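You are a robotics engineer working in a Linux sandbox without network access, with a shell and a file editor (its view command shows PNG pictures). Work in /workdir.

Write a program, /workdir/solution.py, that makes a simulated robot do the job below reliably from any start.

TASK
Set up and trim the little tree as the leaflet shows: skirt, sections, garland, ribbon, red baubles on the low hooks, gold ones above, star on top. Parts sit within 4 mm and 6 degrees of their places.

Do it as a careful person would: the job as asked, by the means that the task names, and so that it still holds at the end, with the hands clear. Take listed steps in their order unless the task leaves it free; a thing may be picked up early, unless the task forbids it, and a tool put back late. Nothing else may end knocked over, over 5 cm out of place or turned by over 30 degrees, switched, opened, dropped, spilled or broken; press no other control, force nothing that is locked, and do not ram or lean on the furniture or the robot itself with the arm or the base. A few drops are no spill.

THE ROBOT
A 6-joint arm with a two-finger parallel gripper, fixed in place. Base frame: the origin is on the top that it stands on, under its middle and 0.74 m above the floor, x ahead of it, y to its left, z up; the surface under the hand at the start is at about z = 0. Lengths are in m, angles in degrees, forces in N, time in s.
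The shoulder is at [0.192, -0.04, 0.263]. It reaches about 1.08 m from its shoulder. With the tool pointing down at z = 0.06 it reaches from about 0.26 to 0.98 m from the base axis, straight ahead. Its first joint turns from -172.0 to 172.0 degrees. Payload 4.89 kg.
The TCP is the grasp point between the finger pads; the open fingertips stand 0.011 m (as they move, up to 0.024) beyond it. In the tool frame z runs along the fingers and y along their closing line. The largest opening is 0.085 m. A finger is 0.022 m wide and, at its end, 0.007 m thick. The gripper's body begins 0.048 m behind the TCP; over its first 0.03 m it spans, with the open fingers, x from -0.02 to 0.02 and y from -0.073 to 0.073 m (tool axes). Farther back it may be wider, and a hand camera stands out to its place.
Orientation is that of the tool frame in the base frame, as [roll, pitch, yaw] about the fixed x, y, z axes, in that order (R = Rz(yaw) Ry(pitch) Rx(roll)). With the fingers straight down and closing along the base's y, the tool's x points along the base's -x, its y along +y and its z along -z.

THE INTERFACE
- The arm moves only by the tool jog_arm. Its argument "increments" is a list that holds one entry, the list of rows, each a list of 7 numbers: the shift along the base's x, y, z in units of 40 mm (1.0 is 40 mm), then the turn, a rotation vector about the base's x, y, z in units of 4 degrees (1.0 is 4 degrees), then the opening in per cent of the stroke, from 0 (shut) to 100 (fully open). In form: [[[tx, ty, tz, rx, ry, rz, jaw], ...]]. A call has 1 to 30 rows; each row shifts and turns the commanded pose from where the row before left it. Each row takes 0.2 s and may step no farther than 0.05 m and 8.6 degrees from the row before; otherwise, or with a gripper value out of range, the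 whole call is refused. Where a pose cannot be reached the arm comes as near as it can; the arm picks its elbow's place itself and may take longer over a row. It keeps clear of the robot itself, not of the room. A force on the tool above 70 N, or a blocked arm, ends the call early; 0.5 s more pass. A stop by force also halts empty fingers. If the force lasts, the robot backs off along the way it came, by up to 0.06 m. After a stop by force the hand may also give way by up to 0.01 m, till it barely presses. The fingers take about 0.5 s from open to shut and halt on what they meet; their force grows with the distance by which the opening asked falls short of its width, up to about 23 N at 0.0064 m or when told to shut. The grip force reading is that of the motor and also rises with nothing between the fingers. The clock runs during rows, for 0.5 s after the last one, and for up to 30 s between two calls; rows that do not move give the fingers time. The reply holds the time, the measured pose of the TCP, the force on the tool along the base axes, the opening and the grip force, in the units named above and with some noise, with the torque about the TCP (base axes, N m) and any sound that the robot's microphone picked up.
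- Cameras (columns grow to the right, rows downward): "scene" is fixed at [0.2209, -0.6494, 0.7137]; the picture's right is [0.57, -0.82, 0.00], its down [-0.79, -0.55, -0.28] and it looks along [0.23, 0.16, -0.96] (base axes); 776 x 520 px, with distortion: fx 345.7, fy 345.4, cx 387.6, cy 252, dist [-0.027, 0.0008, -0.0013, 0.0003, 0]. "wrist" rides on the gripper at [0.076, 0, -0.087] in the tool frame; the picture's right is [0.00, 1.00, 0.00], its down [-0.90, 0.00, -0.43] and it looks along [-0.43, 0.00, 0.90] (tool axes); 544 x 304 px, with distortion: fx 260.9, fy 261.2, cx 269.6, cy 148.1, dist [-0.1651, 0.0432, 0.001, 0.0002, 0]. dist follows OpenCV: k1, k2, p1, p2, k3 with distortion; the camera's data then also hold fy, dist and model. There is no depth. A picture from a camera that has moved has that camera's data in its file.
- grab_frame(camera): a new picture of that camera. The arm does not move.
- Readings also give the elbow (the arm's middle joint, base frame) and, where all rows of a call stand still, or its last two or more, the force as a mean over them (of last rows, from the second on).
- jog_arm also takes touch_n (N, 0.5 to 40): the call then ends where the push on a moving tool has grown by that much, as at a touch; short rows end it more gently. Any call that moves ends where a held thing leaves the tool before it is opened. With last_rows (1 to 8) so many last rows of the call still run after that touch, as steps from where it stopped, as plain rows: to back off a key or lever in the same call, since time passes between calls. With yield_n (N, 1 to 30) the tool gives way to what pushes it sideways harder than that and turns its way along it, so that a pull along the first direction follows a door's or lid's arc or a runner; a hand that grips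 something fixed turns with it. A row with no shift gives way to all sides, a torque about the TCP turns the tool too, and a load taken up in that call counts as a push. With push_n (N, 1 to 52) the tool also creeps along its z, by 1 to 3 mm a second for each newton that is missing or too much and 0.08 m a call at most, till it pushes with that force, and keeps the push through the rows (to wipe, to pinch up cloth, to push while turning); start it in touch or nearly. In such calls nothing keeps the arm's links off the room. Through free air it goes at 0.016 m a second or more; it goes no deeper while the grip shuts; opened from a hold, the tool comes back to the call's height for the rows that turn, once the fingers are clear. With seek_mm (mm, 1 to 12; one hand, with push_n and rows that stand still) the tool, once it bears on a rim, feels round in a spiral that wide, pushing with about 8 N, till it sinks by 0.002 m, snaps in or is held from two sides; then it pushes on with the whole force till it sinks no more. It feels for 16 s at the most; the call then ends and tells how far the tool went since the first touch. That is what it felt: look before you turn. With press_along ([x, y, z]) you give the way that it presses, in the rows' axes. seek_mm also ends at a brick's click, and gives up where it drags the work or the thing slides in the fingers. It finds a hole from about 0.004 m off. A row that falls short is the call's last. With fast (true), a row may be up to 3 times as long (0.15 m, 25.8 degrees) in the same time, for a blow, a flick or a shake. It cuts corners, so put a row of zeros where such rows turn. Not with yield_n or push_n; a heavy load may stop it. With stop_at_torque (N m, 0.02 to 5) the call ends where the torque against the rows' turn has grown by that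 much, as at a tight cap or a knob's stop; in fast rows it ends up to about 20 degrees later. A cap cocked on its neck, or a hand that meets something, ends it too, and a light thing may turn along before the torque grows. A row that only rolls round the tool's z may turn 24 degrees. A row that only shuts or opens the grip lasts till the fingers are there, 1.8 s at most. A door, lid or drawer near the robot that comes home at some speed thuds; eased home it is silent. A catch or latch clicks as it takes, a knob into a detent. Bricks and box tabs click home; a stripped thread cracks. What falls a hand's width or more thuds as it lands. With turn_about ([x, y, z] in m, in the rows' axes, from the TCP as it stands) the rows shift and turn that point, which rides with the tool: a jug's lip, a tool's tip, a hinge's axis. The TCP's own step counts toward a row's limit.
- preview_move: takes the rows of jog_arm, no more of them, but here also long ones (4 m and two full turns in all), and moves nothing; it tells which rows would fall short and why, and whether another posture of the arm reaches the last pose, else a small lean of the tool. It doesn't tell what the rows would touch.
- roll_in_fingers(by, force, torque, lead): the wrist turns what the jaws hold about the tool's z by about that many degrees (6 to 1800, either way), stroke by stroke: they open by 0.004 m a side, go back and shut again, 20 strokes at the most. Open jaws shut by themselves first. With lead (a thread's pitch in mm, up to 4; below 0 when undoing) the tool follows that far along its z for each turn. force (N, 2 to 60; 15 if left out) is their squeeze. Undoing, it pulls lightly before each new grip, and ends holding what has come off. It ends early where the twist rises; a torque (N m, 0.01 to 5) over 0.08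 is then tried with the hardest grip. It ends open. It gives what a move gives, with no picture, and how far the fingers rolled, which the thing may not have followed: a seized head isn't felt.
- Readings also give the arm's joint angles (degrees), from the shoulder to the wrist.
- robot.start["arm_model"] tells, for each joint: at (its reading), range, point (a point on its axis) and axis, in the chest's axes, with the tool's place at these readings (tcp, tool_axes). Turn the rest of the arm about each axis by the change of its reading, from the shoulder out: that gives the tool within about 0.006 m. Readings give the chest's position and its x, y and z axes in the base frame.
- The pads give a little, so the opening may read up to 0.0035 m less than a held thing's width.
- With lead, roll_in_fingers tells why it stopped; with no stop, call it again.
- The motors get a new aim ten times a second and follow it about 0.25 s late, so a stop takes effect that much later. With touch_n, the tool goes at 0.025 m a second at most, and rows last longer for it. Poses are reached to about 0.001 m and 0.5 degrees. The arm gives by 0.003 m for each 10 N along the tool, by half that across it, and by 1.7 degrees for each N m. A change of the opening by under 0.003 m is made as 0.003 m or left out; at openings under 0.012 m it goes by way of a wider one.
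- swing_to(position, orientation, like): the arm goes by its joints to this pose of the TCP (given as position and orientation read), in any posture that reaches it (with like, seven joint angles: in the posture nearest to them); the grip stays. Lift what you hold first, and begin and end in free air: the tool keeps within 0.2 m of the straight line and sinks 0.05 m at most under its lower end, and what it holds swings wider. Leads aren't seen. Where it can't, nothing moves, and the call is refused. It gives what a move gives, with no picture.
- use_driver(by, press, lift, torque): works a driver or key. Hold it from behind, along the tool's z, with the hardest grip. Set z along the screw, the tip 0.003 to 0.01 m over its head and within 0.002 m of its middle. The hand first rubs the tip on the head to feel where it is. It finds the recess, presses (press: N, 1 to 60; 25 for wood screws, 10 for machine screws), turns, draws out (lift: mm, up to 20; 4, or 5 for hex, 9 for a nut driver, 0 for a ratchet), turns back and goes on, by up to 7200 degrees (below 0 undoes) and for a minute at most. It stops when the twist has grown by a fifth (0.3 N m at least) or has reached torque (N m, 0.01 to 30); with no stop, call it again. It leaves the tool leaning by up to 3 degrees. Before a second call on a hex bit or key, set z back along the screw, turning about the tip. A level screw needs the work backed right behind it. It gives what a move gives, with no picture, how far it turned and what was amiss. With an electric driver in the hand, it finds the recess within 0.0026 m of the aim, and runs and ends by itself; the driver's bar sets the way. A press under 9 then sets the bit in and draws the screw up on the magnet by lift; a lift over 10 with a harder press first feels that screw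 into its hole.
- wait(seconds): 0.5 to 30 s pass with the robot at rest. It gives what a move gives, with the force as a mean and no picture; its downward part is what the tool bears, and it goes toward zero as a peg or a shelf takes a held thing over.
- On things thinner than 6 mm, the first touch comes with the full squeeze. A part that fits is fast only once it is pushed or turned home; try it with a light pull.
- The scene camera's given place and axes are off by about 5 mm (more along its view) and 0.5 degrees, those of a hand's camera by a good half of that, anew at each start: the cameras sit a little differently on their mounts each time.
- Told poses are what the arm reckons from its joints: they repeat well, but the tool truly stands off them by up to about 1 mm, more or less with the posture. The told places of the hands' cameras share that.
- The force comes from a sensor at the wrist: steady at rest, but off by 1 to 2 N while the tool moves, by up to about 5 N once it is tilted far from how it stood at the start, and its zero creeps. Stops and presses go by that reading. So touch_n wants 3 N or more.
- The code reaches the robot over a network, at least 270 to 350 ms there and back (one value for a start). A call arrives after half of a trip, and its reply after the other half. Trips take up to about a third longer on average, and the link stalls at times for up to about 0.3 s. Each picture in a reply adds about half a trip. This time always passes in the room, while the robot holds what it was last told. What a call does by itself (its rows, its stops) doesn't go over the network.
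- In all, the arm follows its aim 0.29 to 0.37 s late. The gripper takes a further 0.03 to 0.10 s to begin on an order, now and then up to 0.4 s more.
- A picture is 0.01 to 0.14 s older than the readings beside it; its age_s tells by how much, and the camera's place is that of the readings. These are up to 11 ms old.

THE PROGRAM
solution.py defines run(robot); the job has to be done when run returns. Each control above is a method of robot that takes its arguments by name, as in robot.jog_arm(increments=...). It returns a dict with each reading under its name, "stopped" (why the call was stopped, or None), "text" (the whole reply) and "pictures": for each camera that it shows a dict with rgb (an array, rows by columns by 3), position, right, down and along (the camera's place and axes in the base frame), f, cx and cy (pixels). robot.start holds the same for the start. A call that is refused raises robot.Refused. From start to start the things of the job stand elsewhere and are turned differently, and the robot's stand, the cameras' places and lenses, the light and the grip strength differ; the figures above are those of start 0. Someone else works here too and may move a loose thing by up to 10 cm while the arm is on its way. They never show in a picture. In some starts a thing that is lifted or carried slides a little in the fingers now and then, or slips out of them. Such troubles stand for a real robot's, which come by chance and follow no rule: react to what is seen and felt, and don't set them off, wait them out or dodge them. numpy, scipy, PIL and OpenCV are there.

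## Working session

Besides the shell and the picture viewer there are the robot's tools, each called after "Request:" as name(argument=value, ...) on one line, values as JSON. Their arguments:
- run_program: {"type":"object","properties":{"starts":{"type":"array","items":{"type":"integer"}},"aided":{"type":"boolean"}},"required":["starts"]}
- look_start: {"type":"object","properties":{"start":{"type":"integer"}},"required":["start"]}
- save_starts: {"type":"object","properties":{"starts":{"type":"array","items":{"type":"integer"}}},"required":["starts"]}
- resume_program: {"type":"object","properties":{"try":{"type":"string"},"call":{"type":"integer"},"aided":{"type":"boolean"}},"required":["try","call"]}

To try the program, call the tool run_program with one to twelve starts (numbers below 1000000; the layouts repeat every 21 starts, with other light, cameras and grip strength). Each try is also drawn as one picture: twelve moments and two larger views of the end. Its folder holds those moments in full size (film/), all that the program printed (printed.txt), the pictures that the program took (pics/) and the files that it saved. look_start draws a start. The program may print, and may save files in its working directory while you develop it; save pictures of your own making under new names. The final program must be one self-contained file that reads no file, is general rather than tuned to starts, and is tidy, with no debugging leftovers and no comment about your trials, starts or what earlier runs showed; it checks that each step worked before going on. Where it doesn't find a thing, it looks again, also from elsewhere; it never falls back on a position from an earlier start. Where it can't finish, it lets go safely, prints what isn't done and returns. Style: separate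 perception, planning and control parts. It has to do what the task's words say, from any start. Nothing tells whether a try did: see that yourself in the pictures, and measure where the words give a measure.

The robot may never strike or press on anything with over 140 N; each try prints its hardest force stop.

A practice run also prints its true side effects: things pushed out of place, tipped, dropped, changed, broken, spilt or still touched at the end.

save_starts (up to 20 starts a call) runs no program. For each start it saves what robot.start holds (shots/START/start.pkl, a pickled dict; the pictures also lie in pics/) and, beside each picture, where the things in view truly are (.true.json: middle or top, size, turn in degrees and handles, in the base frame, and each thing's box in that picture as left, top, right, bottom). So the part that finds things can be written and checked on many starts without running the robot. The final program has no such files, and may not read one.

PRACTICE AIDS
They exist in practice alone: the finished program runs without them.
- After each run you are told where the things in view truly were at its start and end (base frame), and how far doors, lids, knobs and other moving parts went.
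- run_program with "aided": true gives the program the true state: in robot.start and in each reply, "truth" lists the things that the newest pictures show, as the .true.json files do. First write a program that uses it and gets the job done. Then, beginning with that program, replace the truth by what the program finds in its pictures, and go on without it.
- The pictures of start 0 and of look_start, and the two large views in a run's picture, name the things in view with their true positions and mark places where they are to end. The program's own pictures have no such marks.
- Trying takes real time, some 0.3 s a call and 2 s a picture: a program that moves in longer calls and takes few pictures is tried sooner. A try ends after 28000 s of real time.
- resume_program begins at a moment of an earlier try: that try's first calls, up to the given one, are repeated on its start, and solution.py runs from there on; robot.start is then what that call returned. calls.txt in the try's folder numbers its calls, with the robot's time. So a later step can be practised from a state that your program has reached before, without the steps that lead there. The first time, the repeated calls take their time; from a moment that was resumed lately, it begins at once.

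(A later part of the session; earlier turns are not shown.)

Request:
run_program(starts=[0,4,13,14], aided=true)

```text
start 0: the program ran to its end; ended at 660 s after 319 calls; force stops 0; side effects: none; picture: runs/013_start0/film.png
truly, at the start (base frame, m): little tree stand middle [0.369, -0.496, 0.047], turned 82.0 degrees; mini red bauble middle [0.247, -0.433, 0.034], turned 110.0 degrees; mini red bauble middle [0.231, -0.39, 0.034], turned 110.0 degrees; large tree section middle [0.298, -0.888, 0.047], turned 93.0 degrees; mini red bauble middle [0.216, -0.346, 0.034], turned 110.0 degrees; mini red bauble middle [0.2, -0.303, 0.034], turned 110.0 degrees; small tree section middle [0.47, -0.042, 0.05], turned 102.0 degrees; mini gold bauble middle [0.204, -0.449, 0.034], turned 110.0 degrees; mini gold bauble middle [0.188, -0.405, 0.034], turned 110.0 degrees; wired bead garland middle [0.204, -0.636, 0.005], turned 84.0 degrees; mini gold bauble middle [0.172, -0.362, 0.034], turned 110.0 degrees; mini gold bauble middle [0.157, -0.319, 0.034], turned 110.0 degrees; middle tree section middle [0.419, -0.277, 0.044], turned 91.0 degrees; wired ribbon hoop middle [0.302, -0.06, 0.009], turned 53.0 degrees; star topper middle [0.161, -0.264, 0.049], turned 110.0 degrees; little tree skirt middle [0.388, -0.665, 0.022], turned 84.0 degrees
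truly, at the end (base frame, m): little tree stand middle [0.369, -0.496, 0.047], turned 82.0 degrees; mini red bauble middle [0.446, -0.403, 0.052], turned -39.0 degrees; mini red bauble middle [0.276, -0.419, 0.052], turned 50.0 degrees; large tree section middle [0.369, -0.496, 0.117], turned 50.0 degrees; mini red bauble middle [0.292, -0.588, 0.051], turned -40.0 degrees; mini red bauble middle [0.462, -0.574, 0.051], turned 50.0 degrees; small tree section middle [0.369, -0.496, 0.262], turned 107.0 degrees; mini gold bauble middle [0.441, -0.558, 0.126], turned -129.0 degrees; mini gold bauble middle [0.431, -0.424, 0.125], turned 140.0 degrees; wired bead garland middle [0.37, -0.497, 0.109], turned 81.0 degrees; mini gold bauble middle [0.297, -0.433, 0.125], turned -130.0 degrees; mini gold bauble middle [0.306, -0.568, 0.125], turned -40.0 degrees; middle tree section middle [0.369, -0.496, 0.188], turned 139.0 degrees; wired ribbon hoop middle [0.367, -0.502, 0.184], turned 41.0 degrees; star topper middle [0.369, -0.496, 0.333], turned 140.0 degrees; little tree skirt middle [0.37, -0.496, 0.023], turned 79.0 degrees

start 4: the program ran to its end; ended at 653 s after 297 calls; force stops 0; side effects: none; picture: runs/013_start4/film.png
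truly, at the start (base frame, m): little tree stand middle [0.373, -0.485, 0.047], turned 88.0 degrees; mini red bauble middle [0.187, -0.36, 0.034], turned 68.0 degrees; mini red bauble middle [0.205, -0.317, 0.034], turned 68.0 degrees; large tree section middle [0.324, -0.922, 0.047], turned 113.0 degrees; mini red bauble middle [0.222, -0.275, 0.034], turned 68.0 degrees; mini red bauble middle [0.24, -0.232, 0.034], turned 68.0 degrees; small tree section middle [0.456, -0.065, 0.05], turned 93.0 degrees; mini gold bauble middle [0.145, -0.343, 0.034], turned 68.0 degrees; mini gold bauble middle [0.162, -0.3, 0.034], turned 68.0 degrees; wired bead garland middle [0.217, -0.651, 0.005], turned 93.0 degrees; mini gold bauble middle [0.18, -0.257, 0.034], turned 68.0 degrees; mini gold bauble middle [0.197, -0.215, 0.034], turned 68.0 degrees; middle tree section middle [0.432, -0.27, 0.044], turned 92.0 degrees; wired ribbon hoop middle [0.303, -0.048, 0.009], turned 94.0 degrees; star topper middle [0.237, -0.177, 0.049], turned 68.0 degrees; little tree skirt middle [0.422, -0.641, 0.022], turned 90.0 degrees
truly, at the end (base frame, m): mini red bauble middle [0.253, -0.486, 0.051], turned -90.0 degrees; large tree section middle [0.373, -0.486, 0.117], turned 90.0 degrees; mini red bauble middle [0.494, -0.485, 0.051], turned 90.0 degrees; mini red bauble middle [0.372, -0.365, 0.052], turned 180.0 degrees; small tree section middle [0.374, -0.486, 0.262], turned 91.0 degrees; mini gold bauble middle [0.469, -0.484, 0.125], turned 91.0 degrees; mini gold bauble middle [0.372, -0.39, 0.125], turned -179.0 degrees; wired bead garland middle [0.374, -0.484, 0.11], turned 165.0 degrees; mini gold bauble middle [0.278, -0.487, 0.125], turned -89.0 degrees; middle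 tree section middle [0.373, -0.485, 0.188], turned 91.0 degrees; wired ribbon hoop middle [0.37, -0.49, 0.184], turned 38.0 degrees; star topper middle [0.229, -0.229, 0.018], turned -1.0 degrees; little tree skirt middle [0.373, -0.485, 0.023], turned 104.0 degrees; bauble holder middle [0.201, -0.264, 0.014], turned 68.0 degrees

start 13: the program ran to its end; ended at 309 s after 146 calls; force stops 0; side effects: none; picture: runs/013_start13/film.png
truly, at the start (base frame, m): little tree stand middle [0.281, -0.496, 0.047], turned 66.0 degrees; mini red bauble middle [0.196, -0.348, 0.034], turned 72.0 degrees; mini red bauble middle [0.21, -0.304, 0.034], turned 72.0 degrees; large tree section middle [0.37, -0.919, 0.047], turned 87.0 degrees; mini red bauble middle [0.224, -0.26, 0.034], turned 72.0 degrees; mini red bauble middle [0.238, -0.216, 0.034], turned 72.0 degrees; small tree section middle [0.459, -0.058, 0.05], turned 104.0 degrees; mini gold bauble middle [0.152, -0.334, 0.034], turned 72.0 degrees; mini gold bauble middle [0.166, -0.29, 0.034], turned 72.0 degrees; wired bead garland middle [0.23, -0.681, 0.005], turned 81.0 degrees; mini gold bauble middle [0.18, -0.246, 0.034], turned 72.0 degrees; mini gold bauble middle [0.194, -0.202, 0.034], turned 72.0 degrees; middle tree section middle [0.431, -0.29, 0.044], turned 90.0 degrees; wired ribbon hoop middle [0.202, -0.036, 0.009], turned 65.0 degrees; star topper middle [0.231, -0.161, 0.049], turned 72.0 degrees; little tree skirt middle [0.435, -0.675, 0.022], turned 90.0 degrees
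truly, at the end (base frame, m): mini red bauble middle [0.196, -0.348, 0.034], turned 72.0 degrees; mini red bauble middle [0.21, -0.304, 0.034], turned 72.0 degrees; large tree section middle [0.281, -0.496, 0.117], turned 120.0 degrees; mini red bauble middle [0.224, -0.26, 0.034], turned 72.0 degrees; mini red bauble middle [0.238, -0.216, 0.034], turned 72.0 degrees; small tree section middle [0.282, -0.497, 0.262], turned 90.0 degrees; mini gold bauble middle [0.152, -0.334, 0.034], turned 72.0 degrees; mini gold bauble middle [0.166, -0.29, 0.034], turned 72.0 degrees; wired bead garland middle [0.28, -0.494, 0.11], turned 165.0 degrees; mini gold bauble middle [0.18, -0.246, 0.034], turned 72.0 degrees; mini gold bauble middle [0.194, -0.202, 0.034], turned 72.0 degrees; middle tree section middle [0.282, -0.497, 0.188], turned 123.0 degrees; wired ribbon hoop middle [0.276, -0.494, 0.184], turned -110.0 degrees; star topper middle [0.231, -0.161, 0.049], turned 72.0 degrees; little tree skirt middle [0.28, -0.496, 0.023], turned 90.0 degrees; bauble holder middle [0.202, -0.253, 0.014], turned 72.0 degrees

start 14: the program ran to its end; ended at 401 s after 198 calls; force stops 0; side effects: none; picture: runs/013_start14/film.png
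truly, at the start (base frame, m): little tree stand middle [0.287, -0.516, 0.047], turned 98.0 degrees; large tree section middle [0.341, -0.907, 0.047], turned 96.0 degrees; small tree section middle [0.46, -0.06, 0.05], turned 82.0 degrees; wired bead garland middle [0.223, -0.665, 0.005], turned 86.0 degrees; middle tree section middle [0.425, -0.285, 0.044], turned 90.0 degrees; wired ribbon hoop middle [0.253, -0.069, 0.009], turned 72.0 degrees; star topper middle [0.244, -0.211, 0.049], turned 88.0 degrees; little tree skirt middle [0.453, -0.66, 0.022], turned 91.0 degrees; bauble holder middle [0.241, -0.307, 0.014], turned 88.0 degrees
truly, at the end (base frame, m): mini red bauble middle [0.26, -0.399, 0.034], turned 88.0 degrees; mini red bauble middle [0.238, -0.627, 0.051], turned 156.0 degrees; large tree section middle [0.287, -0.516, 0.117], turned 66.0 degrees; mini red bauble middle [0.177, -0.468, 0.051], turned -111.0 degrees; mini red bauble middle [0.265, -0.261, 0.034], turned 88.0 degrees; small tree section middle [0.287, -0.516, 0.262], turned 7.0 degrees; mini gold bauble middle [0.214, -0.398, 0.034], turned 88.0 degrees; mini gold bauble middle [0.216, -0.352, 0.034], turned 88.0 degrees; wired bead garland middle [0.29, -0.516, 0.11], turned 96.0 degrees; mini gold bauble middle [0.217, -0.306, 0.034], turned 88.0 degrees; mini gold bauble middle [0.219, -0.26, 0.034], turned 88.0 degrees; middle tree section middle [0.287, -0.516, 0.188], turned 64.0 degrees; wired ribbon hoop middle [0.284, -0.52, 0.184], turned 26.0 degrees; star topper middle [0.243, -0.211, 0.049], turned 88.0 degrees; little tree skirt middle [0.287, -0.516, 0.023], turned 85.0 degrees; bauble holder middle [0.24, -0.307, 0.014], turned 88.0 degrees
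```

```bash
cd /workdir; for r in runs/01[3-6]*; do echo $r; grep -E '!!|FAILED|refused|no way|^yaw' $r/log.txt | cut -c1-220; tail -1 $r/log.txt; done
```

```text
runs/013_start0
yaw 50.0
   !! STOPPED t 109.9 [0.298, -0.872, 0.1983] F [0.3, 0.2, 0.2] gap 0.0 ['stopped in row 5: the held thing left the tool; the commande']
   !! RETRY stopped
   !! MOVED ribbon [ 0.369 -0.496  0.174] [ 0.367 -0.502  0.175] 41.0 4 t 265.2
   preview refused [-145.   26.   -0.]
   done off [0. 0. 0.] yaw 0 tilt 0 exp 0 gap 0.0299
runs/013_start13
yaw 30.0
   !! MOVED ribbon [ 0.281 -0.496  0.174] [ 0.276 -0.494  0.175] -110.0 4 t 259.1
   !! RETRY no grip
FAILED no grip
FAILED no grip
runs/013_start14
yaw 70.0
   !! STOPPED t 182.7 [0.4186, -0.3351, 0.2153] F [-0.1, 0.1, -0.9] gap 0.0 ['stopped in row 6: the held thing left the tool; the commande']
   !! RETRY stopped
   !! MOVED middle [ 0.425  -0.285   0.0005] [ 0.424  -0.293   0.0005] 94.0 0 t 188.6
   !! short [ 0.0001 -0.0006  0.0016] t 231.3 [0.3151, -0.1351, 0.1218] F [0.2, -1.7, 0.4] gap 0.0229 []
   !! MOVED ribbon [ 0.287 -0.516  0.174] [ 0.284 -0.52   0.175] 30.0 3 t 263.7
   preview refused [178.  33.   0.]
   !! short [ 0.0002 -0.0103  0.0011] t 378.6 [0.1386, -0.4679, 0.0718] F [-1.3, -0.2, -0.4] gap 0.0276 ['out of reach, approached as far as the arm can: row 15 (row ']
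   !! RETRY no grip
   !! short [-0.0003  0.0004 -0.0082] t 394.4 [0.1496, -0.4462, 0.3073] F [-0.3, -1.2, 0.1] gap 0.04 []
FAILED no grip
FAILED no grip
runs/013_start4
yaw 0.0
   !! MOVED ribbon [ 0.373 -0.485  0.174] [ 0.37  -0.49   0.175] 37.0 3 t 257.9
   !! RETRY no way
   !! MOVED star [ 0.237 -0.175  0.01 ] [ 0.229 -0.229 -0.021] -1.0 95 t 647.9
FAILED no way
FAILED no way
```

```bash
cd /workdir; tail -12 runs/013_start13/log.txt | cut -c1-250; echo; tail -22 runs/013_start14/log.txt | cut -c1-250; echo;  tail -9 runs/013_start4/log.txt | cut -c1-250; for r in runs/013*; do grep -A8 -E '^(small|garland)' $r/log.txt | grep -E ' (held|over|done) off' | head -6| cut -c1-70; done; grep -h 'done off' runs/013*/log.txt | grep -E 'gap 0.03[67]' | awk '{print $(NF-4)}' | tr '\n' ' '
```

```text
   done off [-5.  2.  1.] yaw -5 tilt 4 exp 0 gap 0.014
   !! MOVED ribbon [ 0.281 -0.496  0.174] [ 0.276 -0.494  0.175] -110.0 4 t 259.1
small t 259.1
   grip [-16.  -0.  -0.] [-120.   -0.    0.]
   held off [-0. -0. -1.] yaw 0 tilt 0 exp 0 gap 0.0099
   over off [-1. -1. -1.] yaw 0 tilt 0 exp 0 gap 0.0099
   seat 0.0006 t 290.1 [0.2817, -0.4969, 0.3134] F [-0.4, 0.9, 0.5] gap 0.0099 ['stopped in row 23: the force on the tool changed by as much ']
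   done off [1. 0. 0.] yaw 0 tilt 0 exp 0 gap 0.0276
red1 t 296.9
   !! RETRY no grip
    [([0.196, -0.348, 0.034], 72.0, 0), ([0.21, -0.304, 0.034], 72.0, 0), ([0.224, -0.26, 0.034], 72.0, 0), ([0.238, -0.216, 0.034], 72.0, 0)]
FAILED no grip

   done off [0. 0. 0.] yaw 0 tilt 0 exp 0 gap 0.0276
red2 t 300.7
   preview refused [178.  33.   0.]
   grip [178.  26.  -0.] [90. 26. -0.]
   held off [-0. -1.  1.] yaw 0 tilt 6 exp 0 gap 0.0279
   over off [ 1. -0.  1.] yaw 0 tilt 5 exp 0 gap 0.0279
   threaded t 333.3 [0.2433, -0.6371, 0.055] F [-0.2, -1.0, -0.6] gap 0.0279 []
   low off [1. 0. 1.] yaw 0 tilt 6 exp 0 gap 0.0279
   done off [ 0. -1. -1.] yaw 1 tilt 1 exp 0 gap 0.0372
red3 t 337.8
   grip [-32.  26.   0.] [-120.   26.    0.]
   held off [-1. -1.  1.] yaw -1 tilt 4 exp 0 gap 0.0279
   !! short [ 0.0002 -0.0103  0.0011] t 378.6 [0.1386, -0.4679, 0.0718] F [-1.3, -0.2, -0.4] gap 0.0276 ['out of reach, approached as far as the arm can: row 15 (row ']
   over off [0. 2. 4.] yaw -1 tilt 5 exp 0 gap 0.0276
   threaded t 384.1 [0.1689, -0.4685, 0.0544] F [-0.3, -0.3, -0.3] gap 0.0276 []
   low off [-0.  2.  3.] yaw -1 tilt 4 exp 0 gap 0.0276
   done off [ 3.  7. -1.] yaw -1 tilt 1 exp 0 gap 0.0369
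red1 t 388.6
   !! RETRY no grip
   !! short [-0.0003  0.0004 -0.0082] t 394.4 [0.1496, -0.4462, 0.3073] F [-0.3, -1.2, 0.1] gap 0.04 []
    [([0.26, -0.399, 0.034], 88.0, 0), ([0.238, -0.627, 0.051], 156.0, 1), ([0.177, -0.468, 0.051], -111.0, 1), ([0.265, -0.261, 0.034], 88.0, 0)]
FAILED no grip

   low off [ 4. -1. -1.] yaw 0 tilt 10 exp 0 gap 0.0281
   done off [ 3. -0. -0.] yaw -1 tilt 7 exp 0 gap 0.0371
star t 615.0
   grip [158. -65.   0.] [ 90. -65.  -0.]
   held off [-2.  1.  0.] yaw -1 tilt 0 exp 0 gap 0.018
   !! RETRY no way
   !! MOVED star [ 0.237 -0.175  0.01 ] [ 0.229 -0.229 -0.021] -1.0 95 t 647.9
    [([0.229, -0.229, 0.018], -1.0, 95)]
FAILED no way
   held off [ 1. -2. -1.] yaw 0 tilt 0 exp 0 gap 0.0112
   over off [ 1. -2. -1.] yaw 1 tilt 1 exp 0 gap 0.0112
   done off [ 1. -2.  1.] yaw 1 tilt 1 exp 0 gap 0.0212
   held off [ 0.  1. -2.] yaw 0 tilt 0 exp 0 gap 0.0101
   over off [ 1.  0. -2.] yaw -4 tilt 0 exp 0 gap 0.0101
   done off [0. 0. 0.] yaw -3 tilt 0 exp 0 gap 0.0277
   held off [ 1. -0. -2.] yaw 1 tilt 0 exp 0 gap 0.0116
   over off [-1.  2. -1.] yaw 0 tilt 1 exp 0 gap 0.0116
   done off [-1.  2.  1.] yaw 0 tilt 1 exp 0 gap 0.0211
   held off [-0. -0. -1.] yaw 0 tilt 0 exp 0 gap 0.0099
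   over off [-1. -1. -1.] yaw 0 tilt 0 exp 0 gap 0.0099
   done off [1. 0. 0.] yaw 0 tilt 0 exp 0 gap 0.0276
   held off [ 2. -0. -1.] yaw 0 tilt 0 exp 0 gap 0.0115
   over off [ 2.  0. -1.] yaw 0 tilt 0 exp 0 gap 0.0115
   done off [2. 0. 1.] yaw 0 tilt 1 exp 0 gap 0.0211
   held off [-0.  1. -1.] yaw 0 tilt 0 exp 0 gap 0.0099
   over off [ 0.  1. -1.] yaw 0 tilt 0 exp 0 gap 0.0099
   done off [0. 0. 0.] yaw 0 tilt 0 exp 0 gap 0.0276
   held off [ 2.  0. -0.] yaw 0 tilt 0 exp 1 gap 0.0116
   over off [ 1.  1. -0.] yaw 0 tilt 1 exp 0 gap 0.0116
   done off [1. 1. 1.] yaw 0 tilt 1 exp 0 gap 0.0212
   held off [ 0.  0. -1.] yaw 0 tilt 0 exp 0 gap 0.0099
   over off [ 0.  1. -1.] yaw 0 tilt 1 exp 0 gap 0.0099
   done off [1. 0. 0.] yaw 0 tilt 0 exp 0 gap 0.0284
0 0 6 6 1 1 7 1 0 1 0 0 0 0 1 1 0 0 1 2 2 7 1 1 1 7 
```

```bash
cd /workdir && ls && ls src dev runs && wc -l src/*.py dev/*.py && cat src/00_head.py src/10_geom.py
```

```text
__pycache__
dev
pics
runs
shots
solution.py
src
start0
view
dev:
_all.py
a1.py
a2.py
base.py
e1.py
e2.py
e3.py
e4.py
e5.py
e6.py
lib.py
mk.sh
rect.py
sheet.py
t.py
t_plan.py
t_plan2.py
t_prev.py

runs:
002_start0
003_start0
004_start0
005_start0
006_start1
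007_start1
008_start1
009_start1
010_start1
011_start1
012_start1
013_start0
013_start13
013_start14
013_start4

src:
00_head.py
10_geom.py
30_plan.py
35_grips.py
40_arm.py
    14 src/00_head.py
   155 src/10_geom.py
   265 src/30_plan.py
   183 src/35_grips.py
    95 src/40_arm.py
   712 dev/_all.py
   130 dev/a1.py
   141 dev/a2.py
    62 dev/base.py
    11 dev/e1.py
    24 dev/e2.py
    20 dev/e3.py
    26 dev/e4.py
     7 dev/e5.py
    10 dev/e6.py
    26 dev/lib.py
    34 dev/rect.py
    21 dev/sheet.py
     4 dev/t.py
    23 dev/t_plan.py
    25 dev/t_plan2.py
    37 dev/t_prev.py
  2025 total
"""Sets up and trims the little tree in the leaflet's order.

The file has four parts: the geometry of the robot and the kit, perception (wrist camera),
planning (reach and clearance) and control (the arm and the steps of the job).
Lengths are in metres and angles in degrees, in the base frame unless stated otherwise.
"""
from dataclasses import dataclass, field, replace
from functools import cache

import cv2
import numpy as np
from scipy import ndimage, optimize
from scipy.spatial.transform import Rotation, Slerp


# ======================================================================================
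# Geometry
# ======================================================================================

UP = np.array([0.0, 0.0, 1.0])


def heading(angle):
    """Level unit vector(s) at this angle from the x axis."""
    a = np.radians(angle)
    return np.stack([np.cos(a), np.sin(a), np.zeros_like(a)], -1)


def bearing(v):
    return float(np.degrees(np.arctan2(v[1], v[0])))


def wrap(angle, period=360.0):
    return (angle + period / 2) % period - period / 2


def unit(v):
    return v / np.linalg.norm(v, axis=-1, keepdims=True)


def spin(angle):
    """Rotation about the vertical."""
    return np.column_stack([heading(angle), heading(angle + 90), UP])


def turn(vector):
    """Rotation given as a vector in degrees."""
    return Rotation.from_rotvec(vector, degrees=True).as_matrix()


@dataclass(frozen=True)
class Frame:
    """A rigid placement. A part's frame has its origin at its foot and z along its axis."""
    p: np.ndarray
    R: np.ndarray = field(default_factory=lambda: np.eye(3))

    def __call__(self, points):
        return np.asarray(points, float) @ self.R.T + self.p

    def __matmul__(self, other):
        return Frame(self(other.p), self.R @ other.R)

    def inverse(self):
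        return Frame(-self.R.T @ self.p, self.R.T)

    def shifted(self, by):
        return Frame(self.p + by, self.R)

    def raised(self, by):
        return self.shifted(by * UP)

    def backed(self, by):
        return self.shifted(-by * self.R[:, 2])

    @property
    def yaw(self):
        return bearing(self.R[:, 0])

    @property
    def tilt(self):
        return float(np.degrees(np.arccos(np.clip(self.R[2, 2], -1, 1))))


def upright(p, yaw=0.0):
    return Frame(np.array(p, float), spin(yaw))


def hand_turns(yaw, lean, roll):
    return Rotation.from_euler("ZYX", np.stack([yaw, lean, roll + 180.0], -1), degrees=True).as_matrix()


def hand_pose(p, yaw, lean=0.0, roll=0.0):
    """The hand with its camera towards yaw. It leans to the camera's side if lean > 0; roll is about its x."""
    return Frame(np.array(p, float), hand_turns(yaw, lean, roll))


def hand_angles(pose):
    """Yaw, lean and roll as hand_pose takes them."""
    lean = float(np.degrees(np.arcsin(np.clip(-pose.R[2, 0], -1, 1))))
    rest = hand_pose(pose.p, pose.yaw, lean).R.T @ pose.R
    return pose.yaw, lean, float(np.degrees(np.arctan2(rest[2, 1], rest[1, 1])))


# --- The robot ---

SHOULDER = np.array([0.06, 0.0, 0.263])          # on the first joint's axis
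UPPER_ARM, FOREARM, WRIST_OFFSET, WRIST_LINK, TOOL_LENGTH = 0.425, 0.392, 0.134, 0.1, 0.242
JOINT_LOW = np.array([-150.0, -90.0, 14.0, -60.0, 22.0, -171.0])
JOINT_HIGH = np.array([60.0, 105.0, 158.0, 265.0, 158.0, 171.0])
STROKE = 0.085
CAMERA_AT = np.array([0.076, 0.0, -0.087])       # in the tool frame
CAMERA_LOOKS = np.array([-0.43, 0.0, 0.903])
CAMERA_SLANT = 25.5


def fingertip(gap):
    """How far the fingertips stand beyond the TCP at this opening."""
    return float(np.sqrt(0.057 ** 2 - (gap / 2 - 0.0052) ** 2) - 0.0327)


# --- The kit ---

@dataclass(frozen=True)
class Kind:
    """outline: strokes (r0, z0, r1, z1, half thickness) revolved about the part's axis."""
    outline: tuple
    seat: float = 0.0          # height of its foot on the finished tree
    sleeve: float = 0.0        # how far it slides on to the part below
    period: float = 0.0        # the turn about its axis after which it looks the same; 0 if round
    hook: float = 0.0          # radius of the hooks' notches


KINDS = {
    "stand": Kind(((0.048, 0.004, 0.015, 0.018, 0.004), (0, 0.02, 0, 0.06, 0.0095), (0, 0.06, 0, 0.088, 0.0063))),
    "skirt": Kind(((0.082, 0.002, 0.018, 0.024, 0.003), (0.014, 0.026, 0.014, 0.041, 0.003)), 0.001, 0.07),
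    "large": Kind(((0.012, 0.045, 0.104, 0.008, 0.007), (0, 0.005, 0, 0.064, 0.0097),
                   (0, 0.06, 0, 0.092, 0.0063)), 0.0705, 0.025, 90.0, 0.1206),
    "garland": Kind(((0.065, 0.005, 0.065, 0.005, 0.005),), 0.104),
    "middle": Kind(((0.012, 0.039, 0.079, 0.008, 0.007), (0, 0.005, 0, 0.058, 0.0097),
                    (0, 0.06, 0, 0.086, 0.0063)), 0.1447, 0.025, 90.0, 0.0956),
    "ribbon": Kind(((0.050, 0.001, 0.044, 0.017, 0.0015),), 0.174),
    "small": Kind(((0.008, 0.05, 0.052, 0.008, 0.007), (0, 0.005, 0, 0.099, 0.005)), 0.2125, 0.025, 30.0),
    "red": Kind(((0, 0.014, 0, 0.014, 0.014),), period=180.0),
    "gold": Kind(((0, 0.014, 0, 0.014, 0.014),), period=180.0),
    "star": Kind(((0, 0.009, 0, 0.02, 0.009), (0, 0.03, 0, 0.06, 0.006)), 0.294, 0.022, 180.0),
}
SECTIONS, RINGS, BAUBLES = ("large", "middle", "small"), ("garland", "ribbon"), ("red", "gold")
TIER = {"red": "large", "gold": "middle"}
HOOK_NOTCH_Z, HOOK_TIP_OUT, HOOK_TIP_Z = 0.005, 0.014, 0.014
BALL_RADIUS, LOOP_Z, LOOP_RADIUS = 0.014, 0.0445, 0.011
RIBBON_SLOPE = 22.0
STAR_CENTRE, STAR_RADIUS = 0.048, 0.030
TRAY_HALF = np.array([0.12, 0.05, 0.005])
TRAY_SEATS = {kind: [np.array([x, y, 0.006]) for x in (-0.092, -0.046, 0.0, 0.046)]
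              for kind, y in (("red", -0.023), ("gold", 0.023))}
TRAY_STAR = np.array([0.096, 0.0, 0.010])
LEAFLET_WIDTH, LEAFLET_HEIGHT, LEAFLET_LEAN = 0.42, 0.297, 30.0


@dataclass(eq=False)
class Part:
    name: str
    kind: str
    frame: Frame = None
    fitted: bool = False

    @property
    def shape(self):
        return KINDS[self.kind]
```

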